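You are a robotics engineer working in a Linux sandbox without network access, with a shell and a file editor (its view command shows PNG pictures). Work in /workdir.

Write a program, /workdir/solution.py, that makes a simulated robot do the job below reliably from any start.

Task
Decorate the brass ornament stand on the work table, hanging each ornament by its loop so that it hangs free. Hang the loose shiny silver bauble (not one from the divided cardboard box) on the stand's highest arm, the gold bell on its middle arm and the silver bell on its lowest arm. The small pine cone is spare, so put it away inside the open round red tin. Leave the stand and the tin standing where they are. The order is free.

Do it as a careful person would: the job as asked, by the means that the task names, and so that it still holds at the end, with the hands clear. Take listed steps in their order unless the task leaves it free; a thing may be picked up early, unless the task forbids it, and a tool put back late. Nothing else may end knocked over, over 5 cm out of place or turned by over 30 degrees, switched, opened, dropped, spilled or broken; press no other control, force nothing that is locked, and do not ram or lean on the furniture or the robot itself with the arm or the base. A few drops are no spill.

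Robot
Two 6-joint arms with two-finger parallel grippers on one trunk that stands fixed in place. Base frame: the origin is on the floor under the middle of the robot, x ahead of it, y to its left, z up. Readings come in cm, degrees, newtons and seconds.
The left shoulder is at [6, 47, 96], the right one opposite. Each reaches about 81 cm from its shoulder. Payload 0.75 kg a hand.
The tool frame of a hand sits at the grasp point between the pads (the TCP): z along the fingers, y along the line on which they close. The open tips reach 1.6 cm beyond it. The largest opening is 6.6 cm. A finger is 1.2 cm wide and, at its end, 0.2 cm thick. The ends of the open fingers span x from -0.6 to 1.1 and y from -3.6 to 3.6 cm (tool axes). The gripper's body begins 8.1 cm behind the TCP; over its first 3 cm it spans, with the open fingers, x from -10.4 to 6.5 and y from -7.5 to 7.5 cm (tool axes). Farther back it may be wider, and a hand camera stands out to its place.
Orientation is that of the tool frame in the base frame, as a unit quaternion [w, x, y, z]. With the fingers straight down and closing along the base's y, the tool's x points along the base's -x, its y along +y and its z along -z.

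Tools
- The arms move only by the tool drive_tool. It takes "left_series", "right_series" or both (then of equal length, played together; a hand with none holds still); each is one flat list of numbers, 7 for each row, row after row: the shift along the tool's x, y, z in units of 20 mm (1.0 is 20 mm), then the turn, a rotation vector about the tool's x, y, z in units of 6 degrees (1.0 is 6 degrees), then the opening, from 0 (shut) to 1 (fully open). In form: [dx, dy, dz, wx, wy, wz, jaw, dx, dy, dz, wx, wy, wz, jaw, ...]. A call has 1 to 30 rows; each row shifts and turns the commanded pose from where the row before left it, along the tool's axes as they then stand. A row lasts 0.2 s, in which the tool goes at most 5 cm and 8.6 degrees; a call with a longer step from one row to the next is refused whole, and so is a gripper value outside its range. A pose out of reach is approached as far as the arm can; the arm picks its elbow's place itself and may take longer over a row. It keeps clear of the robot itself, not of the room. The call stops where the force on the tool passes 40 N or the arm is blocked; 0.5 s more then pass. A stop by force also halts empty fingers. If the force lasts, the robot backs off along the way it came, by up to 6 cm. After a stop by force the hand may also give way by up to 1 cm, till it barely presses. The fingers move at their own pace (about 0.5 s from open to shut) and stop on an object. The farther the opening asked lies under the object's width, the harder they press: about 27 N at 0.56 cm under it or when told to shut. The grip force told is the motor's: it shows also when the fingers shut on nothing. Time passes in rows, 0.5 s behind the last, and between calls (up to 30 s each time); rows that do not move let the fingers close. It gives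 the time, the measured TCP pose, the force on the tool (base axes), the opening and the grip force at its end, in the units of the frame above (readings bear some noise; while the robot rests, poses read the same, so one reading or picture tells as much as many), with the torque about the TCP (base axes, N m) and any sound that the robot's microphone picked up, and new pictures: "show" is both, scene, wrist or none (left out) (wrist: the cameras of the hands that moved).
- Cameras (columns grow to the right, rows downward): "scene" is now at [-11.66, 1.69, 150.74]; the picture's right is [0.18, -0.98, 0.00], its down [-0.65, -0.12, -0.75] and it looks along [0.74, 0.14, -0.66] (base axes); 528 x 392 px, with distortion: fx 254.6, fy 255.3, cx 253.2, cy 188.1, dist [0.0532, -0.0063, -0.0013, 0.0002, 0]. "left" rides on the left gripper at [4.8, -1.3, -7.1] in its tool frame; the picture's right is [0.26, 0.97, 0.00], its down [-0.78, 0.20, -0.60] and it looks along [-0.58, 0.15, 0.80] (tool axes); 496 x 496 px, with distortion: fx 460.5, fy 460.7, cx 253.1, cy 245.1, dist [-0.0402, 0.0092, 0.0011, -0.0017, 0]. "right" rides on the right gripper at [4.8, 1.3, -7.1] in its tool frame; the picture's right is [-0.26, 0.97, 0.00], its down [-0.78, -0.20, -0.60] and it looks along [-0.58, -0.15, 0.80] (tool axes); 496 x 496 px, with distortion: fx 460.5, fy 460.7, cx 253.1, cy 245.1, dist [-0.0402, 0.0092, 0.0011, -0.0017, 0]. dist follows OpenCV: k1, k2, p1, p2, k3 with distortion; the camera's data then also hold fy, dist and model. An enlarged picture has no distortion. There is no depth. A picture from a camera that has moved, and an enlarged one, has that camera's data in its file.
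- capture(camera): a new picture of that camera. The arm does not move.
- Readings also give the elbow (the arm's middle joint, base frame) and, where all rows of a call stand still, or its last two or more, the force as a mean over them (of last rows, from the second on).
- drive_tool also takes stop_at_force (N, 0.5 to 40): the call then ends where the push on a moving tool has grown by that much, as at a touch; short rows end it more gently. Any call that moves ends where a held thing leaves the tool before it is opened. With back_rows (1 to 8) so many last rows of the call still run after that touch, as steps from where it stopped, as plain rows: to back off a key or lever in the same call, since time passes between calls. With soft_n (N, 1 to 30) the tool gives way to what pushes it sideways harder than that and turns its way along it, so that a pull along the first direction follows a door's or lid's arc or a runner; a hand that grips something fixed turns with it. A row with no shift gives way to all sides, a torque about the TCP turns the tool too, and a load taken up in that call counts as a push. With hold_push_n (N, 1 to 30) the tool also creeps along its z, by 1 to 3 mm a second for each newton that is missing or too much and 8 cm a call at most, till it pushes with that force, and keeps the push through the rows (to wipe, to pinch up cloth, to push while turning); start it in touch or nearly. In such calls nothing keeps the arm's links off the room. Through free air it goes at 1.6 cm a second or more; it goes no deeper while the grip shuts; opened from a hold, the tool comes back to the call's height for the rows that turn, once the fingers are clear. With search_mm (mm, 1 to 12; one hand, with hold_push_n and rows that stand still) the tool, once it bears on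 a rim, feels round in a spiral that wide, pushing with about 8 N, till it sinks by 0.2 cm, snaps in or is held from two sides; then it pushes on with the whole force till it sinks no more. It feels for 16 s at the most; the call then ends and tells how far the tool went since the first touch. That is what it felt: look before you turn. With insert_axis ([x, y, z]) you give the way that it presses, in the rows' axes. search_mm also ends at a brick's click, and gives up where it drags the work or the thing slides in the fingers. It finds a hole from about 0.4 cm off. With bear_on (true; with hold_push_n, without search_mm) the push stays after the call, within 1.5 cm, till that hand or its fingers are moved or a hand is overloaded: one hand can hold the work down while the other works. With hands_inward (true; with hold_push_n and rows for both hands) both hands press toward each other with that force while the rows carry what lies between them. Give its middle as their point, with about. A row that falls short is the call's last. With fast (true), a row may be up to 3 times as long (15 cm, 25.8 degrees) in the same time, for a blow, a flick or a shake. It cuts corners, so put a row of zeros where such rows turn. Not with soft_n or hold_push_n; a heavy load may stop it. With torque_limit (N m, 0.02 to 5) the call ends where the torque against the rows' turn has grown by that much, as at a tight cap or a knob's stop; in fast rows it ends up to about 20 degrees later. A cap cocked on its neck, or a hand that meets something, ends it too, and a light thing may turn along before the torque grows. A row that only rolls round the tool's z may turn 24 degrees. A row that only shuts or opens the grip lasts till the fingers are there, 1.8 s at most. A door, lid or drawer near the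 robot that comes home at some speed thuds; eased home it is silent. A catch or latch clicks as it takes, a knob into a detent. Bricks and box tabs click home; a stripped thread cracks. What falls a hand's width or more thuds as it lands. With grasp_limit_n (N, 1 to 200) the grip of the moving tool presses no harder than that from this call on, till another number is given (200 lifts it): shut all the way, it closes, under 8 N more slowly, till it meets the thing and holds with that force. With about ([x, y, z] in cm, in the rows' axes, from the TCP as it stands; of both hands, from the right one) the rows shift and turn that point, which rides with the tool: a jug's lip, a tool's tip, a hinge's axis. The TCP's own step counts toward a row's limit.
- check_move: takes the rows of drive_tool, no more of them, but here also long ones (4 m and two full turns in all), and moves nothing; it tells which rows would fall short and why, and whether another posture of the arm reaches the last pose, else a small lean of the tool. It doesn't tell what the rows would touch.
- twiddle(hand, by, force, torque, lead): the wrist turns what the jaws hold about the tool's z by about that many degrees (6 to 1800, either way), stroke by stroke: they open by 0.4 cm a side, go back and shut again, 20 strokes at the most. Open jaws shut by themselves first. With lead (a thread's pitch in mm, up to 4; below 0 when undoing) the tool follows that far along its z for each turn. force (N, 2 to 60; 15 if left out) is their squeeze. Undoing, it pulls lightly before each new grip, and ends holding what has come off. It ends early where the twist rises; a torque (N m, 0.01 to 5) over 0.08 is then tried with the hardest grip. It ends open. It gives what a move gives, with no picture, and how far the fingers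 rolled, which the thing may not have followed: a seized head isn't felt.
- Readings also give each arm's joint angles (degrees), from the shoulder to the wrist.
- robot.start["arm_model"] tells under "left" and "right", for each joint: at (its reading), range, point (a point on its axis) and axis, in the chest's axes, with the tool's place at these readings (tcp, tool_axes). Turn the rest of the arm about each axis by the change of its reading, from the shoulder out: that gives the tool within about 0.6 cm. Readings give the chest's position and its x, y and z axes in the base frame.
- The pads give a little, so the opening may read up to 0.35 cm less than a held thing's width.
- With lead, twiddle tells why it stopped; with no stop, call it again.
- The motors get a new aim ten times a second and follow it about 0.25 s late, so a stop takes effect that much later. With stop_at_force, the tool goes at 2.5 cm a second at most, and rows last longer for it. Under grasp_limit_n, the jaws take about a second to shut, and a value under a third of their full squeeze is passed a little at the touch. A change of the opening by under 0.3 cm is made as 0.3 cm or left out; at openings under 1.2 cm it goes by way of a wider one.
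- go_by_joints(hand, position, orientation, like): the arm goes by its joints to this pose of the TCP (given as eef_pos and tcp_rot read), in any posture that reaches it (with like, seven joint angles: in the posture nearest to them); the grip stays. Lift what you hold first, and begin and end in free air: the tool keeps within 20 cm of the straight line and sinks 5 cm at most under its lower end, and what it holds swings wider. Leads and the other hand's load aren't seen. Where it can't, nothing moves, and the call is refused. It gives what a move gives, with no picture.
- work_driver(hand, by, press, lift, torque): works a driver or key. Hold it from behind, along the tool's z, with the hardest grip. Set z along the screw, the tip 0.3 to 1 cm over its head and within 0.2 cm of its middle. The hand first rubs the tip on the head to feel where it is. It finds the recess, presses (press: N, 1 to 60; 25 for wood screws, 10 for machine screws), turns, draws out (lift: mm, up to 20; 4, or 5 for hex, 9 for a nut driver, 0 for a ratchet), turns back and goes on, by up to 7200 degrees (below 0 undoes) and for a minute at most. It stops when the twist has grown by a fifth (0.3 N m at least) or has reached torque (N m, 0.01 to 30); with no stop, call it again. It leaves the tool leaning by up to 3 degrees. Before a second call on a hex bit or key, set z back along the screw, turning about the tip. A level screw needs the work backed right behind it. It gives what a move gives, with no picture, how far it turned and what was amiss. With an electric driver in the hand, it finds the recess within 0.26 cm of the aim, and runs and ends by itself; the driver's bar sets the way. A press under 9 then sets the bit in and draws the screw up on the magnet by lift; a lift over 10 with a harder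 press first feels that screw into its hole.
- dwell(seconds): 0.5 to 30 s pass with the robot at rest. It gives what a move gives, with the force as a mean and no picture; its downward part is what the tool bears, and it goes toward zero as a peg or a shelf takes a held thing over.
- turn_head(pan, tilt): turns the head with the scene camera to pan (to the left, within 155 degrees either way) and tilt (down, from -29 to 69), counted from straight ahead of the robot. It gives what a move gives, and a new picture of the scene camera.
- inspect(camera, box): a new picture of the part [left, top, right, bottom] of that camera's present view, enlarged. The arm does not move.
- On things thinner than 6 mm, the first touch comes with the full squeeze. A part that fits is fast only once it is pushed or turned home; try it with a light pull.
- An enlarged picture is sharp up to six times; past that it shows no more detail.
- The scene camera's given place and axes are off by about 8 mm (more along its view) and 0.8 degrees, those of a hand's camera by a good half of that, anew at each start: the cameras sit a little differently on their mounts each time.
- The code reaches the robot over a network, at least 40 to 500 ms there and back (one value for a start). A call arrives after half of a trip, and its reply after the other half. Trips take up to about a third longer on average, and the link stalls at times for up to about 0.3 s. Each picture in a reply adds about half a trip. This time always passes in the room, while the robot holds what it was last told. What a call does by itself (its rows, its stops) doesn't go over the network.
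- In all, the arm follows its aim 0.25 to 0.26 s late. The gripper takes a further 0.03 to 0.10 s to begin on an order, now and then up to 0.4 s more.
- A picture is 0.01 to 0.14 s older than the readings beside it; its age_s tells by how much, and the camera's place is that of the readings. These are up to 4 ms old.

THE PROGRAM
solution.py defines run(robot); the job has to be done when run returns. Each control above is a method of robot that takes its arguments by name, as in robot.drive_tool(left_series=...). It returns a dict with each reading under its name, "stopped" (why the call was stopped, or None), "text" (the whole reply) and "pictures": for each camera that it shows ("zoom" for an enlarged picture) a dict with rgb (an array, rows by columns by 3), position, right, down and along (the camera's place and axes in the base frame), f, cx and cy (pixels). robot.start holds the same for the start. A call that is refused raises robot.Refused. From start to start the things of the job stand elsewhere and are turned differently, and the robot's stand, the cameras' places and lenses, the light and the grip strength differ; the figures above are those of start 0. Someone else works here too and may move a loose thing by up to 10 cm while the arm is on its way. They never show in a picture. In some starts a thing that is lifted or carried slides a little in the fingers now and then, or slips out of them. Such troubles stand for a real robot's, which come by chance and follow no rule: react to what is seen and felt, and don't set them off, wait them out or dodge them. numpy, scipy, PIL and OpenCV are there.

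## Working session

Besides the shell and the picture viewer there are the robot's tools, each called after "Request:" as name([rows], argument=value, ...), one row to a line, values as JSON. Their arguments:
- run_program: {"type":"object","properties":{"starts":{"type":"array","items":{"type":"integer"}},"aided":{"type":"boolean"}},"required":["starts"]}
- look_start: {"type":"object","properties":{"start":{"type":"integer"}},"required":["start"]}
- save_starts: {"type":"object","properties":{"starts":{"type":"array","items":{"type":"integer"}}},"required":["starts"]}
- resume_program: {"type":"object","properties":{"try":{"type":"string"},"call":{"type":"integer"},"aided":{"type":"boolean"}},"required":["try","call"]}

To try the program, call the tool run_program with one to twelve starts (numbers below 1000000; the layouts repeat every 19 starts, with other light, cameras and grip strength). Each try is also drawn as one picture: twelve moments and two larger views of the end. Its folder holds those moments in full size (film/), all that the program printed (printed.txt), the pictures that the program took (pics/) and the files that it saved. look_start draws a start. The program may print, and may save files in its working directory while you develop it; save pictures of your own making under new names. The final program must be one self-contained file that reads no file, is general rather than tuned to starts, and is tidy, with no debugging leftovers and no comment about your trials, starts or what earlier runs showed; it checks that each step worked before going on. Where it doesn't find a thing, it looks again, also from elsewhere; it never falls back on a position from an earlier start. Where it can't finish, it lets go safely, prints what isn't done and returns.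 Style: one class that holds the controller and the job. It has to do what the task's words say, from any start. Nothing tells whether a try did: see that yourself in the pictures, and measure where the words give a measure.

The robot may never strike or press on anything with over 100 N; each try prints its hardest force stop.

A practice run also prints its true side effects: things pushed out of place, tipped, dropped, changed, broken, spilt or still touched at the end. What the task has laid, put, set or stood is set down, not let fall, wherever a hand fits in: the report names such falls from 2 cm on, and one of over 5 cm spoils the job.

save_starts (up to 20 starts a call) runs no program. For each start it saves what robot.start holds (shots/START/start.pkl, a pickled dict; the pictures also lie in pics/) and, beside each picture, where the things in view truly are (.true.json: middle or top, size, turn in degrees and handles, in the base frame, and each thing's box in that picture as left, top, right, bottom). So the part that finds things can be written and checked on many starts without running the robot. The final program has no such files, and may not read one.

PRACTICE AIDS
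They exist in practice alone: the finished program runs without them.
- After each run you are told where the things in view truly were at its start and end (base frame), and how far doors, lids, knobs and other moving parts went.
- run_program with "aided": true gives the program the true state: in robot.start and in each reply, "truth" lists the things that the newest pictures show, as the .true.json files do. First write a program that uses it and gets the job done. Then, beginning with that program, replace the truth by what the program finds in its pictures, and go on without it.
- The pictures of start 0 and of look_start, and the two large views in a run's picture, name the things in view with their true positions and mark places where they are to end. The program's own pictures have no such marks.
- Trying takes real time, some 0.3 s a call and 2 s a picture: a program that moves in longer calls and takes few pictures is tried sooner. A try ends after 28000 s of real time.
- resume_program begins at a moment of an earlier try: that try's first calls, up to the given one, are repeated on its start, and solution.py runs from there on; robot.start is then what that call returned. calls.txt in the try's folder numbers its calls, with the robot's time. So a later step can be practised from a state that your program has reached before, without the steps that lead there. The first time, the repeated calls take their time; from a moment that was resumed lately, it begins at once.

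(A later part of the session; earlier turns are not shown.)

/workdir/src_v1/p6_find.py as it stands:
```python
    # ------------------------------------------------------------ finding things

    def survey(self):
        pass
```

```bash
cd /workdir; cat src/p4_vis.py
```

```text
# ---------------------------------------------------------------- pictures

OPPONENT = np.array([[1 / 3, 0.7, -0.4], [1 / 3, 0, 0.8], [1 / 3, -0.7, -0.4]], np.float32)
CONTRAST, CELL, SLACK = 0.03, 8, 0.15


def make_view(picture):
    """A picture as a pinhole view, whose pose has the axes right, down and along."""
    rgb = np.ascontiguousarray(picture['rgb'], np.uint8)
    f, cx, cy = picture['f'], picture['cx'], picture['cy']
    if 'dist' in picture:
        lens, ideal = (np.array([[f, 0, cx], [0, fy, cy], [0, 0, 1]]) for fy in (picture['fy'], f))
        maps = cv2.initUndistortRectifyMap(lens, np.array(picture['dist'], float), None, ideal, rgb.shape[1::-1],
                                           cv2.CV_32FC1)
        rgb = cv2.remap(rgb, *maps, cv2.INTER_CUBIC, borderMode=cv2.BORDER_REPLICATE)
    pose = from_axes(picture['position'], picture['right'], picture['down'], picture['along'])
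    return Data(rgb=rgb, pose=frame(place_of(pose), spin_of(pose)), f=f, centre=np.array([cx, cy]), boxes=None)


def project(view, points):
    local = apply(inv(view.pose), points)
    return view.centre + view.f * local[..., :2] / np.maximum(local[..., 2:], 1.0)


def ray(view, pixel):
    return unit(view.pose[:3, :3] @ np.r_[pixel - view.centre, view.f])


def in_sight(view, points):
    pixels = project(view, points)
    inside = ((pixels > 3) & (pixels < np.array(view.rgb.shape[1::-1]) - 4)).all(-1)
    return inside if view.boxes is None else inside & ~hidden(place_of(view.pose), points, view.boxes)


def patch(view, middle, radius, density):
    """The part of a view round a place, turned to face it and scaled to `density` pixels a cm there."""
    eye = place_of(view.pose)
    along = unit(middle - eye)
    right = unit(np.cross(view.pose[:3, 1], along))
    pose = from_axes(eye, right, np.cross(along, right), along)
    f, half = density * norm(middle - eye), int(radius * density)
    source = np.array([[view.f, 0, view.centre[0]], [0, view.f, view.centre[1]], [0, 0, 1]])
    warp = source @ (inv(view.pose) @ pose)[:3, :3] @ inv([[f, 0, half], [0, f, half], [0, 0, 1]])
    image = view.rgb.astype(np.float32)
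    if view.f > f:
        image = cv2.GaussianBlur(image, (0, 0), 0.4 * view.f / f)
    size, back = (2 * half + 1,) * 2, cv2.WARP_INVERSE_MAP
    rgb = cv2.warpPerspective(image, warp, size, flags=cv2.INTER_LINEAR | back, borderMode=cv2.BORDER_REPLICATE)
    clear = cv2.warpPerspective(np.ones(image.shape[:2], np.uint8), warp, size, flags=cv2.INTER_NEAREST | back)
    return Data(rgb=rgb, tones=cv2.GaussianBlur(np.log(rgb + 25) @ OPPONENT, (0, 0), 0.7), pose=pose, f=f, whole=view,
                centre=np.array([half, half], float), clear=cv2.erode(clear, np.ones((5, 5), np.uint8)), maps=None,
                lines=None)


def sample(image, pixels):
    flat = np.asarray(pixels, np.float32).reshape(len(pixels), -1, 2)
    values = cv2.remap(image, flat, None, cv2.INTER_LINEAR, borderMode=cv2.BORDER_REPLICATE)
    return values.reshape(pixels.shape[:-1] + image.shape[2:])


# ---------------------------------------------------------------- outlines

def outline(shape, eye):
    """Points, tangents and rod radii (0 at a plain edge) of what an eye sees of a shape, in the shape's frame."""
    bearing, distance = np.arctan2(eye[1], eye[0]), np.hypot(eye[0], eye[1]) + 1e-6
    profile, sides = shape.profile, np.diff(shape.profile, axis=0)
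    normals = unit(sides[:, ::-1] * [1, -1])
    facing = normals[:, 0] * profile[:-1, 0] - normals[:, 1] * (eye[2] - profile[:-1, 1])
    limits = np.arccos(np.clip(facing / (np.maximum(normals[:, 0], 1e-6) * distance), -1, 1))
    points, tangents = [], []
    for start, side, limit in zip(profile, sides, limits):
        count = round(norm(side) / shape.pitch)
        if 0 < limit < np.pi and count and start[0] + side[0] / 2 > 0.1:
            along = start + np.outer((np.arange(count) + 0.5) / count, side)
            for angle in (bearing - limit, bearing + limit):
                spread = np.array([[np.cos(angle), np.sin(angle), 0], Z])
                points.append(along @ spread)
                tangents.append(np.tile(unit(side) @ spread, (count, 1)))
    for index, (radius, height) in enumerate(profile[1:-1], 1):
        low, high = sorted(limits[index - 1:index + 1])
        low = 0 if index in shape.creases else low
        convex = sides[index - 1, 0] * sides[index, 1] > sides[index - 1, 1] * sides[index, 0]
        count = round((high - low) * radius / shape.pitch) if convex else 0
        angle = low + (np.arange(count) + 0.5) / max(count, 1) * (high - low)
        angle = bearing + np.r_[angle, -angle]
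        points.append(np.column_stack([radius * np.cos(angle), radius * np.sin(angle), height + 0 * angle]))
        tangents.append(np.column_stack([-np.sin(angle), np.cos(angle), 0 * angle]))
    if shape.ball:
        towards, sine = unit(eye), min(shape.ball / norm(eye), 0.95)
        across = unit(np.cross(towards, [0.31, 0.52, 0.79]))
        rim = circle(72) @ [across, np.cross(towards, across), towards]
        points.append(shape.ball * (sine * towards + np.sqrt(1 - sine ** 2) * rim))
        tangents.append(np.cross(towards, rim))
    points, tangents = np.vstack(points + [shape.wires[0]]), np.vstack(tangents + [shape.wires[1]])
    radii = np.r_[np.zeros(len(points) - len(shape.wires[2])), shape.wires[2]]
    sight = points[:, None] + unit(eye - points)[:, None] * np.linspace(0.4, 8, 20)[:, None]
    wall = np.interp(sight[..., 2], profile[:, 1], profile[:, 0], left=0, right=0)
    inside = (np.hypot(sight[..., 0], sight[..., 1]) < wall - 0.06) | (norm(sight, axis=-1) < (shape.ball or 0) - 0.06)
    seen = ~inside.any(1)
    return points[seen], tangents[seen], radii[seen]


def drawn(part, shape, pose):
    """The outline in a patch: points, pixels, unit normals, half widths (0 at a plain edge) and what is in sight."""
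    eye = place_of(part.pose)
    points, tangents, radii = outline(shape, apply(inv(pose), eye))
    points, ahead = apply(pose, points), apply(pose, points + 0.05 * tangents)
    pixels = project(part, points)
    normals = unit(project(part, ahead) - pixels + 1e-9)[:, ::-1] * [1, -1]
    widths = radii * part.f / np.maximum((points - eye) @ part.pose[:3, 2], 1)
    return points, pixels, normals, widths, in_sight(part.whole, points)


def edge_maps(part):
    """How clearly an edge of each of eight directions passes near each pixel; clutter counts nothing."""
    if part.maps is None:
        dx, dy = (cv2.Sobel(part.tones, cv2.CV_32F, *order, scale=1 / 8) for order in ((1, 0), (0, 1)))
        xx, xy, yy = (cv2.GaussianBlur((a * b).sum(-1), (0, 0), 0.8) for a, b in ((dx, dx), (dx, dy), (dy, dy)))
        total, maps = xx + yy, []
        gain = np.sqrt(total) / (np.sqrt(total) + CONTRAST) * part.clear
        for angle in np.arange(8) * np.pi / 4:
            agreement = ((xx - yy) * np.float32(np.cos(angle)) + 2 * xy * np.float32(np.sin(angle))) / (total + 1e-7)
            maps.append(cv2.dilate(gain * np.maximum(agreement, 0) ** 2, np.ones((3, 3), np.uint8)))
        mean = np.mean(maps, 0)
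        part.maps = [cv2.GaussianBlur(layer - mean, (0, 0), 0.8) for layer in maps]
    return part.maps


def slide(part, shape, pose, reach):
    """Slides an outline over a patch by up to `reach` pixels; gives the best score and its pixel shift."""
    _, pixels, normals, widths, _ = drawn(part, shape, pose)
    thick = widths > 2
    flank = (widths * thick)[:, None] * normals
    pixels, normals = np.vstack([pixels + flank, (pixels - flank)[thick]]), np.vstack([normals, normals[thick]])
    layers = np.round(np.arctan2(normals[:, 1], normals[:, 0]) * 8 / np.pi).astype(int) % 8
    maps, size = edge_maps(part), len(part.tones)
    total = np.zeros((2 * reach + 1,) * 2, np.float32)
    for (x, y), layer in zip(np.round(pixels).astype(int) - reach, layers):
        left, top, right, bottom = max(x, 0), max(y, 0), min(x + len(total), size), min(y + len(total), size)
        if left < right and top < bottom:
            total[top - y:bottom - y, left - x:right - x] += maps[layer][top:bottom, left:right]
    _, score, _, where = cv2.minMaxLoc(total)
    return score / max(len(pixels), 1), np.array(where, float) - reach


def edge_profiles(part, pixels, normals, widths, offsets):
    """The strength (0 to 1) of the expected edge, rod or wire at offsets along each normal."""
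    across = normals[:, None, None]
    along = across[..., ::-1] * [1, -1] * np.array([-1.5, 0, 1.5])[:, None]

    def slope(shift):
        spots = pixels[:, None, None] + across * (offsets + shift[:, None])[:, :, None, None] + along
        return (sample(part.tones, spots + 0.6 * across) - sample(part.tones, spots - 0.6 * across)).mean(2) / 1.2

    half = np.where(widths > 0, np.maximum(widths, 1.2), 0)
    near, far = slope(-half), slope(half)
    pair = np.sqrt(norm(near, axis=-1) * norm(far, axis=-1))
    ridge = np.sqrt(np.maximum(-(near * far).sum(-1), 0))
    strength = np.where(((widths > 0) & (widths < 2))[:, None], ridge, pair)
    return strength / (strength + CONTRAST)


def openness(part, poses):
    """What a loop's match is worth: one that is seen edge on fits any straight line."""
    return np.minimum(0.4 + 2 * np.abs(poses[..., :3, 1] @ part.pose[:3, 2]), 1)


def loop_scores(part, shape, poses):
    """How well the loop lies on thin lines in a patch, for each of many poses."""
    span, across = np.arange(len(part.tones)) - part.centre[0], circle(16)[:8, :2]
    along = across[:, ::-1] * [1, -1]
    if part.lines is None:
        maps = [edge_profiles(part, part.centre + np.outer(span, tangent), np.tile(normal, (len(span), 1)),
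                              np.ones(len(span)), span) for normal, tangent in zip(across, along)]
        maps = [np.clip(2.5 * cv2.dilate(layer, np.ones((1, 3), np.uint8)) - 0.5, 0, 1) for layer in maps]
        part.lines = np.array([layer - cv2.blur(layer, (21, 5)) for layer in maps])
    pixels = project(part, shape.wires[0][::2] @ poses[:, :3, :3].swapaxes(1, 2) + poses[:, None, :3, 3]) - part.centre
    sides = np.roll(pixels, -1, 1) - np.roll(pixels, 1, 1)
    layers = np.round(np.arctan2(sides[..., 0], -sides[..., 1]) * 8 / np.pi).astype(int) % 8
    rows, columns = (np.clip((pixels * axes[layers]).sum(-1) + len(span) / 2, 0, len(span) - 1).astype(int)
                     for axes in (along, across))
    return part.lines[layers, rows, columns].mean(1) * openness(part, poses)


def match_edges(part, shape, pose, reach):
    """For each outline point: its pixel distance to the nearest edge, that edge's strength, how the distance
    changes with the pose, whether it belongs to a wire, and what it is worth (nothing where it is out of sight)."""
    points, pixels, normals, widths, visible = drawn(part, shape, pose)
    offsets = np.arange(-2 * reach - 1, 2 * reach + 1.1, 0.5)
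    strength = edge_profiles(part, pixels, normals, widths, offsets)
    before, here, after = strength[:, :-2], strength[:, 1:-1], strength[:, 2:]
    peaks = here * ((here >= before) & (here > after))
    best = np.arange(len(points)), np.argmax(peaks * np.exp(-0.5 * (offsets[1:-1] / reach) ** 2), 1)
    bend = np.minimum(before[best] + after[best] - 2 * here[best], -1e-6)
    errors = offsets[1:-1][best[1]] + np.clip(0.25 * (before[best] - after[best]) / bend, -0.25, 0.25)
    local = apply(inv(part.pose), points)
    depth = np.maximum(local[:, 2:], 1)
    slopes = np.hstack([normals, -(normals * local[:, :2]).sum(1, keepdims=True) / depth]) * part.f / depth
    slopes = slopes @ part.pose[:3, :3].T
    rows = np.hstack([slopes, np.cross(points - apply(pose, shape.middle), slopes)])
    worth = visible * np.where(widths > 0, openness(part, pose) if shape.loop else 1, 1)
    return errors, peaks[best] * visible, rows, widths > 0, worth


def fit(parts, shape, pose, expected, deviations):
    """Draws a pose onto the edges in one or two patches, held to an expected one by six deviations (shift, turn).
    The second patch may be out of line with the first by a little slack.

    Gives the pose, its covariance, a score, the share of the outline that is in sight, and the shares of the
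    outline and of the wires in sight that lie on edges."""
    weight, slack = np.diag(np.r_[deviations, [SLACK] * 3] ** -2), np.zeros(3)
    for reach in (6, 4, 3, 2, 1.5, 1.2, 1.2):
        matches = [match_edges(part, shape, frame(index * slack) @ pose, reach) for index, part in enumerate(parts)]
        errors, strength, rows, wire, worth = (np.concatenate(column) for column in zip(*matches))
        rows = np.hstack([rows, rows[:, :3] * (np.arange(len(rows)) >= len(matches[0][0]))[:, None]])
        strayed, step = np.r_[difference(pose, expected, shape.middle), slack], np.zeros(9)
        for _ in range(4):
            weights = strength ** 2 / (1 + ((errors - rows @ step) / (0.45 * reach)) ** 2) ** 2
            normal = rows.T @ (rows * weights[:, None]) + weight
            step = np.linalg.solve(normal, rows.T @ (weights * errors) - weight @ strayed)
        pose, slack = frame(step[:3]) @ around(apply(pose, shape.middle), step[3:6]) @ pose, slack + step[6:]
    support = worth * np.clip(strength * 2.5 - 0.5, 0, 1) * np.exp(-0.5 * (errors / 0.8) ** 2)
    count = np.sum(~wire) + len(parts) * len(shape.wires[0])
    return Data(pose=pose, covariance=inv(normal)[:6, :6], parts=parts, shape=shape, slack=slack, seen=np.mean(worth > 0),
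                share=support.sum() / (worth.sum() + 5), wire_share=support[wire].sum() / (worth[wire].sum() + 3),
                score=(support - 0.2 * worth).sum() / count - 0.004 * strayed @ weight @ strayed)


def turn_loop(found, expected, deviations):
    """Tries a fit's loop in the directions that the body's outline does not tell apart; gives the best fit."""
    leans = found.pose @ found.shape.leans
    if expected is None:
        leans = leans[np.abs(leans[:, 2, 2] - found.pose[2, 2]) < 0.15]
    else:
        leans = leans[leans[:, :3, 2] @ found.pose[:3, 2] > 0.4]
    poses = (leans[:, None] @ about(Z, np.arange(-90, 90, 10) * DEGREE)).reshape(-1, 4, 4)

    def turns(pose):
        return np.arccos(np.clip(np.einsum('...ij,ij', poses[:, :3, :3], pose[:3, :3]) / 2 - 0.5, -1, 1))

    scores, fits = -0.05 * turns(found.pose), []
    for index, part in enumerate(found.parts):
        scores += loop_scores(part, found.shape, frame(index * found.slack) @ poses)
    for _ in range(2 + len(found.parts)):
        pose = poses[np.argmax(scores)]
        scores[turns(pose) < 15 * DEGREE] = -np.inf
        fits.append(fit(found.parts, found.shape, pose, pose if expected is None else expected, deviations))
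    return max(fits + [found], key=lambda each: each.score + 0.02 * (each is found))


def candidates(view, shape, guesses, reach, density, resting):
    """Slides each guess over a view by up to `reach` cm; gives the resulting (score, pose) pairs, best first.

    Resting things keep their height; others swing round the eye, as they would if the camera were turned."""
    eye, middles = place_of(view.pose), apply(guesses, shape.middle)
    part = patch(view, middles.mean(0), shape.size + reach + norm(np.ptp(middles, axis=0)) / 2, density)
    found = []
    for guess, middle in zip(guesses, middles):
        score, shift = slide(part, shape, guess, round(reach * density))
        line = ray(part, project(part, middle) + shift)
        if resting and line[2] < -0.15:
            found.append((score, frame(eye + line * (middle[2] - eye[2]) / line[2] - middle) @ guess))
        else:
            found.append((score, around(eye, np.cross(unit(middle - eye), line)) @ guess))
    return sorted(found, key=lambda pair: -pair[0])


def locate(views, shape, guesses, reach, density, deviations, expected=None, tries=4):
    """The best fit of a shape near the guesses. With no expected pose, it is taken to rest as they do."""
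    fits = []
    for view in views:
        for _, pose in candidates(view, shape, guesses, reach, max(density / 2, 4), expected is None)[:tries]:
            parts = [patch(each, apply(pose, shape.middle), shape.size + 1.5, density) for each in views]
            fits.append(fit(parts, shape, pose, pose if expected is None else expected, deviations))
    found = max(fits, key=lambda each: each.score)
    return turn_loop(found, expected, deviations) if shape.loop and found.share > 0.25 else found


def resting_deviations(pose):
    return spread([3, 3, 0.25], [1, 1, 30]) if pose[2, 2] > 0.9 else spread([3, 3, 0.5], 10)


def resting_at(shape, rests, spot):
    """Resting poses, moved so that the shape's middle is above a spot on the table."""
    return frame(spot - apply(rests, shape.middle) * [1, 1, 0]) @ rests


def locate_resting(view, shape, spot, reach, density, last=None):
    """The best fit of a shape that rests near a spot in any of its ways. Most likely, it rests as in its last pose,
    or else in its first way."""
    ways = shape.rests if last is None else [frame(-spot[2] * Z) @ last[None]] + shape.rests
    fits = [locate([view], shape, resting_at(shape, rests, spot), reach, density, resting_deviations(rests[0]), tries=2)
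            for rests in ways]
    return fits[np.argmax([found.score - 0.04 * index for index, found in enumerate(fits)])]


def tint(view, shape, pose):
    """By how much a shape's body is brighter, warmer and greener than what lies round it."""
    part = patch(view, apply(pose, shape.middle), shape.size + 3, 6)
    _, pixels, _, widths, _ = drawn(part, shape, pose)
    body = cv2.fillConvexPoly(0 * part.clear, cv2.convexHull(pixels[widths == 0].round().astype(np.int32)), 1)
    inside, outside = (cv2.distanceTransform(mask, cv2.DIST_L2, 3) for mask in (body, 1 - body))
    return np.median(part.tones[inside > 2], 0) - np.median(part.tones[outside > 4], 0)


def has_tint(view, thing, pose):
    colour = tint(view, thing.shape, pose)
    return np.all((thing.tints[0] < colour) & (colour < thing.tints[1]))


def is_filled(view, tin):
    """Whether something that is not red shows in the opening of the tin."""
    points = apply(tin, np.vstack([radius * circle(round(12 * radius)) for radius in np.arange(0.5, 4.6, 0.5)]) + 5.4 * Z)
    part = patch(view, apply(tin, TIN.middle), TIN.size + 1, 8)
    return np.mean(in_sight(view, points) & (sample(part.tones, project(part, points))[:, 2] > -0.15)) > 0.08


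def search(view, shape, spots, guesses, plausible):
    """The best plausible fit of a resting shape within a cell's reach of the spots that are in sight, or None."""
    density, tried, fits = min(shape.density, 10), [], []
    hits = [hit for spot in spots[in_sight(view, spots + shape.middle / 2)]
            for hit in candidates(view, shape, resting_at(shape, guesses, spot), 0.6 * CELL, min(density, 8), True)[:1]]
    for _, pose in sorted(hits, key=lambda hit: -hit[0])[:30]:
        spot = np.r_[apply(pose, shape.middle)[:2], spots[0, 2]]
        if len(tried) < 4 and all(norm(spot - other) > 3 for other in tried) and plausible(pose):
            tried.append(spot)
            found = locate_resting(view, shape, spot, 2.5, density)
            if found.share > 0.5 and found.seen > 0.5 and plausible(found.pose):
                fits.append(found)
    return max(fits, key=lambda found: found.score, default=None)
```

```bash
cd /workdir; cat src/p5_job.py
```

```text
# ---------------------------------------------------------------- the job

OFFSETS = {'left': slice(0, 6), 'right': slice(6, 12)}
MOUNTS = {'left': slice(12, 18), 'right': slice(18, 24), 'scene': slice(24, 30)}
STAND_POSE, WOBBLE = slice(30, 34), slice(34, 40)
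WORKPLACE = np.array([55.0, 0, 84])
HANG_AT, ENTRY_AT, THREAD_HEIGHT, HANG_DEPTH = 7.3, 13.5, 0.4, LOOP_RADIUS - WIRE_RADIUS - ROD_RADIUS
APPROACH, NEAR, LIFT, GRIP_FORCE = 6.5, 4.5, 7.0, 14
TRAVEL_PACE, CARRY_PACE, FINE_PACE = 4.0, 3.0, 0.8
MOST_TRIES, DIRECT_COST = 7, 20


class Decorator:
    """The controller and the job. A step that fails raises RuntimeError, and the thing is tried afresh."""

    def __init__(self, robot):
        self.robot, self.reading = robot, dict(robot.start)
        self.command, self.held = dict.fromkeys(OTHER), dict.fromkeys(OTHER)
        self.jaw, self.in_step = dict.fromkeys(OTHER, FULL_OPENING), dict.fromkeys(OTHER, False)
        self.rising = {hand: np.zeros(6, int) for hand in OTHER}
        self.extra_lag = {hand: np.zeros((2, 6)) for hand in OTHER}
        self.mount = {hand: inv(self.read_tool(hand)) @ make_view(robot.start['pictures'][hand]).pose for hand in OTHER}
        self.scene = make_view(robot.start['pictures']['scene'])
        joint_deviations = np.radians([1.2, 1.2, 1.5, 3, 3, 3])
        self.covariance = np.diag(np.r_[joint_deviations, joint_deviations, spread(0.45, 0.5), spread(0.45, 0.5),
                                        spread(1.0, 0.8), 0, 0, 1.0, 0, np.zeros(6)] ** 2)
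        self.state = np.zeros(40)
        self.state[STAND_POSE] = 0, 0, TABLE_HEIGHT, 0
        self.stand_found, self.homes = False, []
        self.tin, *self.ornaments = self.things = [
            Data(name=name, shape=shape, arm=arm, tints=tints, pose=None, placed=False, done=False, tries=0)
            for name, shape, arm, *tints in THINGS]

    # ------------------------------------------------------------ readings and the calibrated model

    def call(self, control, **arguments):
        try:
            reply = getattr(self.robot, control)(**arguments)
        except self.robot.Refused as refusal:
            raise RuntimeError(f'{control} was refused: {refusal}') from refusal
        self.reading.update(reply)
        return reply

    def read_tool(self, hand):
        quaternion = np.roll(self.reading[f'{hand}_tcp_rot'], -1)
        return frame(self.reading[f'{hand}_eef_pos'], Rotation.from_quat(quaternion).as_rotvec())

    def joints(self, hand):
        return solve(hand, self.read_tool(hand))

    def opening(self, hand):
        return self.reading[f'{hand}_gripper_width']

    def true_joints(self, hand, joints=None):
        return (self.joints(hand) if joints is None else joints) + self.state[OFFSETS[hand]]

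    def tool(self, hand, joints=None):
        return links(hand, self.true_joints(hand, joints))[2]

    def joints_for(self, hand, tool):
        return solve(hand, tool) - self.state[OFFSETS[hand]]

    def stand(self, state=None):
        x, y, z, yaw = (self.state if state is None else state)[STAND_POSE]
        return frame([x, y, z], yaw * Z)

    def table(self):
        return place_of(self.stand())[2]

    def spot_under(self, shape, pose):
        return np.r_[apply(pose, shape.middle)[:2], self.table()]

    def clutter(self, without=None):
        """Spheres for the stand and for the things that are known to rest or hang somewhere."""
        things = [thing for thing in self.things if thing.pose is not None and thing is not without]
        return np.vstack([carried(self.stand(), STAND.solid)]
                         + [carried(thing.pose, solid_of(thing.shape)) for thing in things])

    def obstacles(self, hand, without=None):
        return np.vstack([TRUNK, arm_balls(OTHER[hand], self.true_joints(OTHER[hand])), self.clutter(without)])

    def room(self, hand, joints, opening, spheres, load=()):
        """The clearance of an arm in each posture."""
        flat = self.true_joints(hand, joints).reshape(-1, 6)
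        return np.concatenate([clearance(arm_boxes(hand, part, opening, load), spheres, self.table())
                               for part in np.array_split(flat, len(flat) // 200 + 1)]).reshape(joints.shape[:-1])

    # ------------------------------------------------------------ moving

    def jump(self, hand, joints):
        """Goes to a posture by an absolute order, after which the commanded pose is known exactly."""
        tool = links(hand, joints)[2]
        self.command[hand] = None
        reply = self.call('go_by_joints', hand=hand, position=place_of(tool).tolist(),
                          orientation=np.roll(Rotation.from_matrix(tool[:3, :3]).as_quat(), 1).tolist(),
                          like=np.insert(np.degrees(joints), 2, 0).tolist())
        if reply['stopped']:
            raise RuntimeError(f"the {hand} arm stopped: {reply['stopped']}")
        self.command[hand], self.in_step[hand] = joints, True

    def legs(self, hand, path):
        """The lengths of a path's legs in cm, turns counted as the rows' limits weigh them."""
        tools = links(hand, path)[2]
        steps = inv(tools[..., :-1, :, :]) @ tools[..., 1:, :, :]
        turns = np.arccos(np.clip(np.trace(steps, axis1=-2, axis2=-1) / 2 - 1, -1, 1))
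        return np.max([norm(place_of(steps), axis=-1), 32 * turns, 25 * np.abs(np.diff(path, axis=-2)).max(-1)], 0)

    def drive(self, hand, commands, **options):
        """Sends commanded postures as rows, with more between those far apart; gives the reason of a stop, if any."""
        path = np.vstack([self.joints(hand) if self.command[hand] is None else self.command[hand], commands])
        counts = (self.legs(hand, path) / 4.4).astype(int) + 1
        path = np.vstack([path[0]] + [np.linspace(a, b, count + 1)[1:] for a, b, count in zip(path, path[1:], counts)])
        tools = links(hand, path)[2]
        steps = inv(tools[:-1]) @ tools[1:]
        rows = np.column_stack([place_of(steps) / 2, spin_of(steps) / (6 * DEGREE),
                                np.full(len(steps), self.jaw[hand] / FULL_OPENING)])
        for first in range(0, len(rows), 30):
            part = rows[first:first + 30]
            stop = self.call('drive_tool', **{f'{hand}_series': part.ravel().tolist()}, **options)['stopped']
            self.command[hand] = None if stop else path[first + len(part)]
            if stop:
                self.in_step[hand] = False
                return stop
        return None

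    def follow(self, hand, path, pace, patience=3):
        """Eases along a path of postures. The command leads each joint by its lag, which is learnt from the result.

        Friction alone can stop a call by force, so the way is taken up again where the hand is clear of everything."""
        path = np.vstack([self.joints(hand), path])
        legs = self.legs(hand, path)
        time = np.linspace(0, 1, int(1.4 * legs.sum() / pace) + 3)
        aims = resampled(path, legs, time ** 2 * (3 - 2 * time))
        commands = []
        for index, aim in enumerate(aims):
            trend = aims[min(index + 2, len(aims) - 1)] - aims[max(index - 1, 0)]
            self.rising[hand] = np.where(np.abs(trend) > 0.05 * DEGREE, trend > 0, self.rising[hand])
            commands.append(aim - np.choose(self.rising[hand], lag(hand, aim) + self.extra_lag[hand]))
        stop = self.drive(hand, commands + commands[-1:])
        if not stop:
            self.extra_lag[hand][self.rising[hand], range(6)] += 0.6 * (self.joints(hand) - aims[-1])
            self.extra_lag[hand] = np.clip(self.extra_lag[hand], -2.5 * DEGREE, 2.5 * DEGREE)
            return
        room = self.room(hand, self.joints(hand), self.opening(hand), self.obstacles(hand))
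        if 'force' not in stop or not patience or room < 0.5:
            raise RuntimeError(f'the {hand} arm stopped: {stop}')
        self.follow(hand, aims[np.argmin(norm(aims - self.joints(hand), axis=1)):], 0.7 * pace, patience - 1)

    def settle(self, hand, tool, tolerance):
        for _ in range(3):
            if norm(place_of(self.tool(hand)) - place_of(tool)) < tolerance:
                return
            self.follow(hand, self.joints_for(hand, tool), FINE_PACE)

    def glide(self, hand, tool, pace=FINE_PACE):
        """Moves the tool along a straight line."""
        start = self.tool(hand)
        steps = np.outer(np.linspace(0, 1, 13)[1:], difference(tool, start, 0 * Z))
        path = self.joints_for(hand, frame(place_of(start) + steps[:, :3], steps[:, 3:]) @ frame(spin=spin_of(start)))
        if np.any((path < LOWEST - 6 * DEGREE) | (path > HIGHEST + 4 * DEGREE)):
            raise RuntimeError(f'the {hand} arm cannot reach that far')
        self.follow(hand, path, pace)

    def travel(self, hand, goal, margin=3.5):
        """Moves to a posture along a curve that is bent at random until it keeps clear of everything.

        A load goes as straight as it can, so that it stays above the table."""
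        start, spheres, thing = self.joints(hand), self.obstacles(hand), self.held[hand]
        load = carried(thing.grip, solid_of(thing.shape)) if thing else ()
        time = np.linspace(0, 1, 44)[:, None]
        direct = straight_way(hand, start, goal, time) if thing else start + time * (goal - start)
        line = place_of(links(hand, direct)[2])
        limits = np.min([EASY, start, goal], 0), np.max([HIGHEST, start, goal], 0)
        weights = np.hstack([3 * time * (1 - time) ** 2, 3 * time ** 2 * (1 - time)])
        random, best = np.random.default_rng(0), Data(bends=np.zeros((2, 6)), cost=np.inf)
        for turn, (scatter, count) in enumerate([(0, 1)] + [(0.5, 30), (0.25, 30), (0.12, 30)] * 5):
            bends = best.bends + scatter * random.normal(size=(count, 2, 6))
            paths = np.clip(direct + weights @ bends, *limits)
            room = self.room(hand, paths, self.opening(hand), spheres, load)
            run = np.insert(np.cumsum(self.legs(hand, paths), 1), 0, 0, 1)
            need = np.minimum(np.minimum(room[:, :1] + 0.2 * run, room[:, -1:] + 0.2 * (run[:, -1:] - run)), margin)
            lack = ((need - room) / np.maximum(need, 1)).max(1)
            astray = norm(place_of(links(hand, paths)[2]) - line, axis=-1).mean(1) if thing else 0
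            costs = 10 * np.maximum(lack - 0.1, 0) + run[:, -1] / 40 + astray / 8
            pick = np.argmin(costs)
            if costs[pick] < best.cost:
                best = Data(bends=bends[pick], cost=costs[pick], path=paths[pick], lack=lack[pick])
            if best.lack < 0.15 and turn % 3 == 0:
                break
        if best.lack > 0.5:
            raise RuntimeError(f'the {hand} arm has no free way')
        self.follow(hand, best.path[1:], CARRY_PACE if thing else TRAVEL_PACE)

    def park(self, hand):
        if np.abs(self.joints(hand) - PARKED).max() > 5 * DEGREE:
            self.travel(hand, PARKED)
        if not self.in_step[hand]:
            self.jump(hand, PARKED)

    def set_jaw(self, hand, opening):
        self.jaw[hand] = min(opening, FULL_OPENING)
        resting = self.joints(hand) if self.command[hand] is None else self.command[hand]
        stop = self.drive(hand, [resting] * 6, grasp_limit_n=GRIP_FORCE)
        if stop:
            raise RuntimeError(f'the {hand} hand stopped: {stop}')

    # ------------------------------------------------------------ looking and calibrating

    def camera_pose(self, view, state):
        pose = view.mount @ frame(*np.split(state[MOUNTS[view.camera]], 2)) @ frame(*np.split(state[WOBBLE], 2))
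        if view.camera == 'scene':
            return pose
        return links(view.camera, view.joints + state[OFFSETS[view.camera]])[2] @ pose

    def calibrated(self, view, camera):
        view.camera, view.mount = camera, self.mount.get(camera, view.pose)
        view.joints = self.joints(camera) if camera in OTHER else None
        view.pose = self.camera_pose(view, self.state)
        view.boxes = joined(*(arm_boxes(hand, self.true_joints(hand), self.opening(hand)) for hand in OTHER))
        return view

    def look(self, hand):
        return self.calibrated(make_view(self.call('capture', camera=hand)['pictures'][hand]), hand)

    def zoom(self, middle, width, tiles=1):
        """An enlarged view from the head, `width` cm wide at a place, put together of tiles by tiles pictures."""
        size = np.array(self.scene.rgb.shape[1::-1])
        scale = np.clip(size[0] * tiles * norm(middle - place_of(self.scene.pose)) / (width * self.scene.f), tiles, 6)
        corner = np.clip(project(self.scene, middle) - size * tiles / scale / 2, 0, size * (1 - tiles / scale))
        whole = Data(rgb=np.zeros((size[1] * tiles, size[0] * tiles, 3), np.uint8), pose=self.scene.pose,
                     f=self.scene.f * scale, centre=(self.scene.centre - corner) * scale)
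        for place in grid(range(tiles), range(tiles)).T:
            box = np.r_[corner + place * size / scale - 2, corner + (place + 1) * size / scale + 2]
            box = np.clip(box, 0, np.tile(size, 2)).round().astype(int).tolist()
            tile = make_view(self.call('inspect', camera='scene', box=box)['pictures']['zoom'])
            ratio = whole.f / tile.f
            warp = np.column_stack([ratio * np.eye(2), whole.centre - ratio * tile.centre])
            cv2.warpAffine(tile.rgb, warp, whole.rgb.shape[1::-1], whole.rgb, cv2.INTER_CUBIC, cv2.BORDER_TRANSPARENT)
        return self.calibrated(whole, 'scene')

    def learn(self, view, found, model, wobble):
        """Corrects the calibration and the view by a fitted pose that model(state) should give (an iterated Kalman
        update). `wobble` is the error that this view has on its own. An unlikely fit is turned down."""
        def residual(state):
            expected = view.pose @ inv(self.camera_pose(view, state)) @ model(state)
            return difference(expected, found.pose, found.shape.middle)

        covariance, state = self.covariance.copy(), self.state
        covariance[WOBBLE, WOBBLE] = np.diag(wobble ** 2)
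        noise = 2 * found.covariance + np.diag(spread(0.05, [0.15, 0.15, 0.5]) ** 2)
        for _ in range(3):
            error = residual(state)
            slopes = np.column_stack([residual(state + 1e-5 * step) - error for step in np.eye(len(state))]) / 1e-5
            error = error + slopes @ (self.state - state)
            weight = inv(slopes @ covariance @ slopes.T + noise)
            gain = covariance @ slopes.T @ weight
            state = self.state - gain @ error
        if error @ weight @ error > 45:
            return False
        view.pose = self.camera_pose(view, state)
        self.state, self.covariance = state, covariance - gain @ slopes @ covariance
        self.state[WOBBLE] = self.covariance[WOBBLE] = self.covariance[:, WOBBLE] = 0
        if view.camera in OTHER:
            self.covariance[OFFSETS[view.camera], OFFSETS[view.camera]] += np.eye(6) * (0.05 * DEGREE) ** 2
        return True

    def learn_from_fingers(self, hand, view):
        tool, bare = self.tool(hand), altered(view, boxes=None)
        guesses = frame(np.outer(np.arange(-1.5, 1.6, 0.25), view.pose[:3, 2])) @ tool
        found = locate([bare], make_fingers(self.opening(hand)), guesses, 1.6, 30, spread(0.8, 1.5), tool)
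        return found.share > 0.65 and self.learn(
            bare, found, lambda state: links(hand, view.joints + state[OFFSETS[hand]])[2], spread(0.03, 0.1))

    def learn_from_stand(self, view, roughly=False):
        """Finds the stand in a view, which may be several degrees off while an arm is known but roughly."""
        stand, along = self.stand(), view.pose[:3, 2]
        roll, depth = grid(range(-10, 11, 2), (-1.5, 0, 1.5)) if roughly else grid((-1, 0, 1), (0,))
        guesses = frame(np.outer(depth, along)) @ around(place_of(view.pose), np.outer(roll * DEGREE, along)) @ stand
        reach, deviations = (8, spread(4, 6)) if roughly else (1.5, spread(1.5, 4))
        found = locate([view], STAND, guesses, reach, STAND.density, deviations, stand)
        wobble = spread(0.15, 0.25) if view.camera in OTHER else spread(0.1, 0.1)
        return found.share > 0.5 and found.seen > 0.15 and self.learn(view, found, self.stand, wobble)

    def viewpoints(self, hand, target, distances, slopes, spheres, margin):
        """Postures from which a hand's camera faces a target: their joints, eyes and costs."""
        distance, bearing, slope, roll = grid(distances, range(0, 360, 10), slopes, (-50, -25, 0, 25, 50))
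        cameras = (frame(target) @ about(Z, bearing * DEGREE) @ about(Y, (90 + slope) * DEGREE)
                   @ about(Z, (90 + roll) * DEGREE) @ frame(np.outer(-distance, Z)))
        mount = self.mount[hand] @ frame(*np.split(self.state[MOUNTS[hand]], 2))
        kept, joints, costs = self.feasible(hand, [cameras @ inv(mount)], np.zeros(len(cameras)), FULL_OPENING, spheres,
                                            least=margin, margin=2.0 * margin)
        if not len(kept):
            raise RuntimeError(f'the {hand} hand has no place to look from')
        return Data(joints=joints[:, 0], eyes=place_of(cameras[kept]), costs=costs)

    def peer(self, hand, target, distances, slopes, near, margin):
        """Looks at a target with a hand's camera, from a posture near the given one."""
        options = self.viewpoints(hand, target, distances, slopes, self.obstacles(hand), margin)
        self.travel(hand, options.joints[np.argmin(options.costs + 3 * norm(options.joints - near, axis=1))])
        return self.look(hand)

    def calibrate(self, hand):
        """Looks at the stand from unlike postures until three views have been of use."""
        visited, useful = [], 0
        for _ in range(8):
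            options = self.viewpoints(hand, apply(self.stand(), 19 * Z), (38, 44), range(0, 71, 10),
                                      self.obstacles(hand), 5)
            costs = options.costs + 0.3 * norm(options.joints - self.joints(hand), axis=1)
            for joints in visited:
                costs = costs + 5 * np.exp(-((options.joints - joints) ** 2).sum(1) / 1.5)
            visited.append(options.joints[np.argmin(costs)])
            self.travel(hand, visited[-1], margin=8)
            view = self.look(hand)
            self.learn_from_fingers(hand, view)
            if self.learn_from_stand(self.calibrated(view, hand), roughly=True):
                useful += 1
            else:
                self.track_stand(self.zoom(WORKPLACE, 100, 2))
            if useful == 3:
                return self.park(hand)
        raise RuntimeError(f'the {hand} hand does not see the stand')
```

```bash
cd /workdir; cat src/p6_find.py
```

```text
    # ------------------------------------------------------------ finding things

    def cells(self):
        """Spots at the table's height that cover what the arms can reach."""
        x, y = grid(range(24, 90, CELL), range(-48, 49, CELL))
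        spots = np.column_stack([x, y, self.table() + 0 * x])
        return spots[np.min([norm(spots - shoulder(hand), axis=1) for hand in OTHER], 0) < 84]

    def track_stand(self, view):
        """Makes sure of the stand in a view from the head, and searches for it if it is not where it was."""
        if self.stand_found and self.learn_from_stand(view):
            return True
        found = search(view, STAND, self.cells(), STAND.rests[0][::15], lambda pose: True)
        if not found:
            return False
        for _ in range(2):
            found = locate([view], STAND, found.pose @ STAND.rests[0], 0.8, STAND.density, spread(2, [1.5, 1.5, 20]))
        if found.share < 0.55:
            return False
        before = self.stand()
        self.state[STAND_POSE] = *place_of(found.pose)[:2], self.table(), np.arctan2(found.pose[1, 0], found.pose[0, 0])
        self.covariance[STAND_POSE, STAND_POSE] += np.diag([25, 25, 0, 0.1])
        self.learn(view, found, self.stand, spread(0.1, 0.1))
        self.stand_found = True
        for thing in self.ornaments:
            if thing.arm and thing.placed and thing.pose is not None:
                thing.pose = self.stand() @ inv(before) @ thing.pose
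        return True

    def find_stand(self):
        """Turns the head until it sees the stand, and gives that view."""
        for pan, tilt in (0, 45), (0, 38), (20, 45), (-20, 45):
            self.scene = make_view(self.call('turn_head', pan=pan, tilt=tilt)['pictures']['scene'])
            view = self.zoom(apply(about(Z, pan * DEGREE), WORKPLACE), 100, 2)
            if self.track_stand(view):
                return view
        raise RuntimeError('the stand is not found')

    def crossing(self, thing, pose):
        """Where along its arm the rod's line passes the plane of the loop, and how far from the loop's middle."""
        loop = inv(self.stand() @ ARMS[thing.arm]) @ pose @ frame(thing.shape.loop * Z)
        along = place_of(loop) @ loop[:3, 1] / (loop[0, 1] + 1e-9)
        return along, norm(along * X - place_of(loop))

    def screens(self, thing):
        """Boxes for the stand and for the other things that hang on it."""
        hung = [cubes(carried(other.pose, other.shape.solid)) for other in self.ornaments
                if other.arm and other.placed and other is not thing]
        return joined(altered(STAND.boxes, frames=self.stand() @ STAND.boxes.frames), *hung)

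    def screened(self, view, thing):
        return altered(view, boxes=joined(view.boxes, self.screens(thing)))

    def find_hanging(self, view, thing):
        """The fit of an ornament that hangs free from its arm, or None."""
        along, yaw = grid((4, 5.5, 7, 8.5), range(40, 141, 20))
        guesses = (self.stand() @ ARMS[thing.arm] @ frame(np.outer(along, X) - HANG_DEPTH * Z) @ about(Z, yaw * DEGREE)
                   @ frame(-thing.shape.loop * Z))
        found = locate([view], thing.shape, guesses, 0.8, 12, spread([1, 1, 0.3], [5, 5, 25]))
        along, off = self.crossing(thing, found.pose)
        hangs = 3.5 < along < ROD_TIP[0] and off < LOOP_RADIUS + 0.3 and found.pose[2, 2] > 0.95
        return found if hangs and found.share > 0.55 and found.seen > 0.55 else None

    def confirm(self, view, thing):
        """Whether a view shows a thing where it was left, or the cone in the tin; notes its pose and if it is done."""
        shape, found = thing.shape, None
        if thing.placed and thing.arm:
            found = self.find_hanging(view, thing)
        elif thing.pose is not None and not thing.placed:
            found = locate_resting(view, shape, self.spot_under(shape, thing.pose), 2.5, min(shape.density, 10),
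                                   thing.pose)
            found = found if found.share > 0.52 and found.seen > 0.5 and has_tint(view, thing, found.pose) else None
        if not found and shape is CONE and self.tin.pose is not None and is_filled(view, self.tin.pose):
            found, thing.placed = self.tin, True
        if found:
            thing.pose, thing.done = found.pose, thing.placed
        return bool(found)

    def seek(self, view, thing, others, least):
        """Whether a thing is found on the table, away from the others, with more than the least share of its outline."""
        shape, best = thing.shape, None
        taken = [apply(other.pose, other.shape.middle) for other in others]

        def plausible(pose):
            return all(norm(apply(pose, shape.middle) - middle) > 3.5 for middle in taken) and has_tint(view, thing, pose)

        for guesses in [shape.rests[0]] + [rests[::3] for rests in shape.rests[1:]]:
            found = search(view, shape, self.cells(), guesses, plausible)
            if found and found.share > least and (not best or found.score > best.score):
                best = found
            if best and best.share > 0.62:
                break
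        if best:
            thing.pose, thing.placed, thing.done = best.pose, False, False
        return bool(best)

    def examine(self, view, things, last=False):
        """Notes where the things are in a view, and gives those that it does not show. All are first sought where they
        were, so that none is mistaken for another. The last view is searched for all, and more leniently."""
        views = {thing.name: self.screened(view, thing) for thing in things}
        missing = [thing for thing in things if not self.confirm(views[thing.name], thing)]
        for thing in missing[:]:
            others = [other for other in self.things if other.pose is not None and other not in missing]
            marks = apply(thing.pose, solid_of(thing.shape)[:, :3]) if thing.placed and not last else None
            if marks is None or in_sight(views[thing.name], marks).mean() > 0.7:
                if self.seek(views[thing.name], thing, others, 0.5 if last else 0.57):
                    missing.remove(thing)
        return missing

    def survey(self, things):
        """Looks for things from the head and then, for those that are still missing, from the hands."""
        overview = self.zoom(WORKPLACE, 100, 2)
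        self.track_stand(overview)
        missing = self.examine(overview, things)
        for hand, target, slopes in [('left', [0, 10, 14], (20, 30, 40)), ('right', [0, -12, 5], (40, 50, 60)),
                                     ('left', [14, 14, 5], (40, 50, 60)), ('right', [14, -10, 5], (40, 50, 60))]:
            if missing:
                view = self.peer(hand, place_of(self.stand()) + target, (34, 40), slopes, PARKED, 4)
                self.learn_from_stand(view)
                missing = self.examine(view, missing)
                self.park(hand)
        for thing in self.examine(overview, missing, last=True):
            thing.tries += MOST_TRIES // 2 + 1
            thing.done = False
            if not thing.placed:
                thing.pose = None
```

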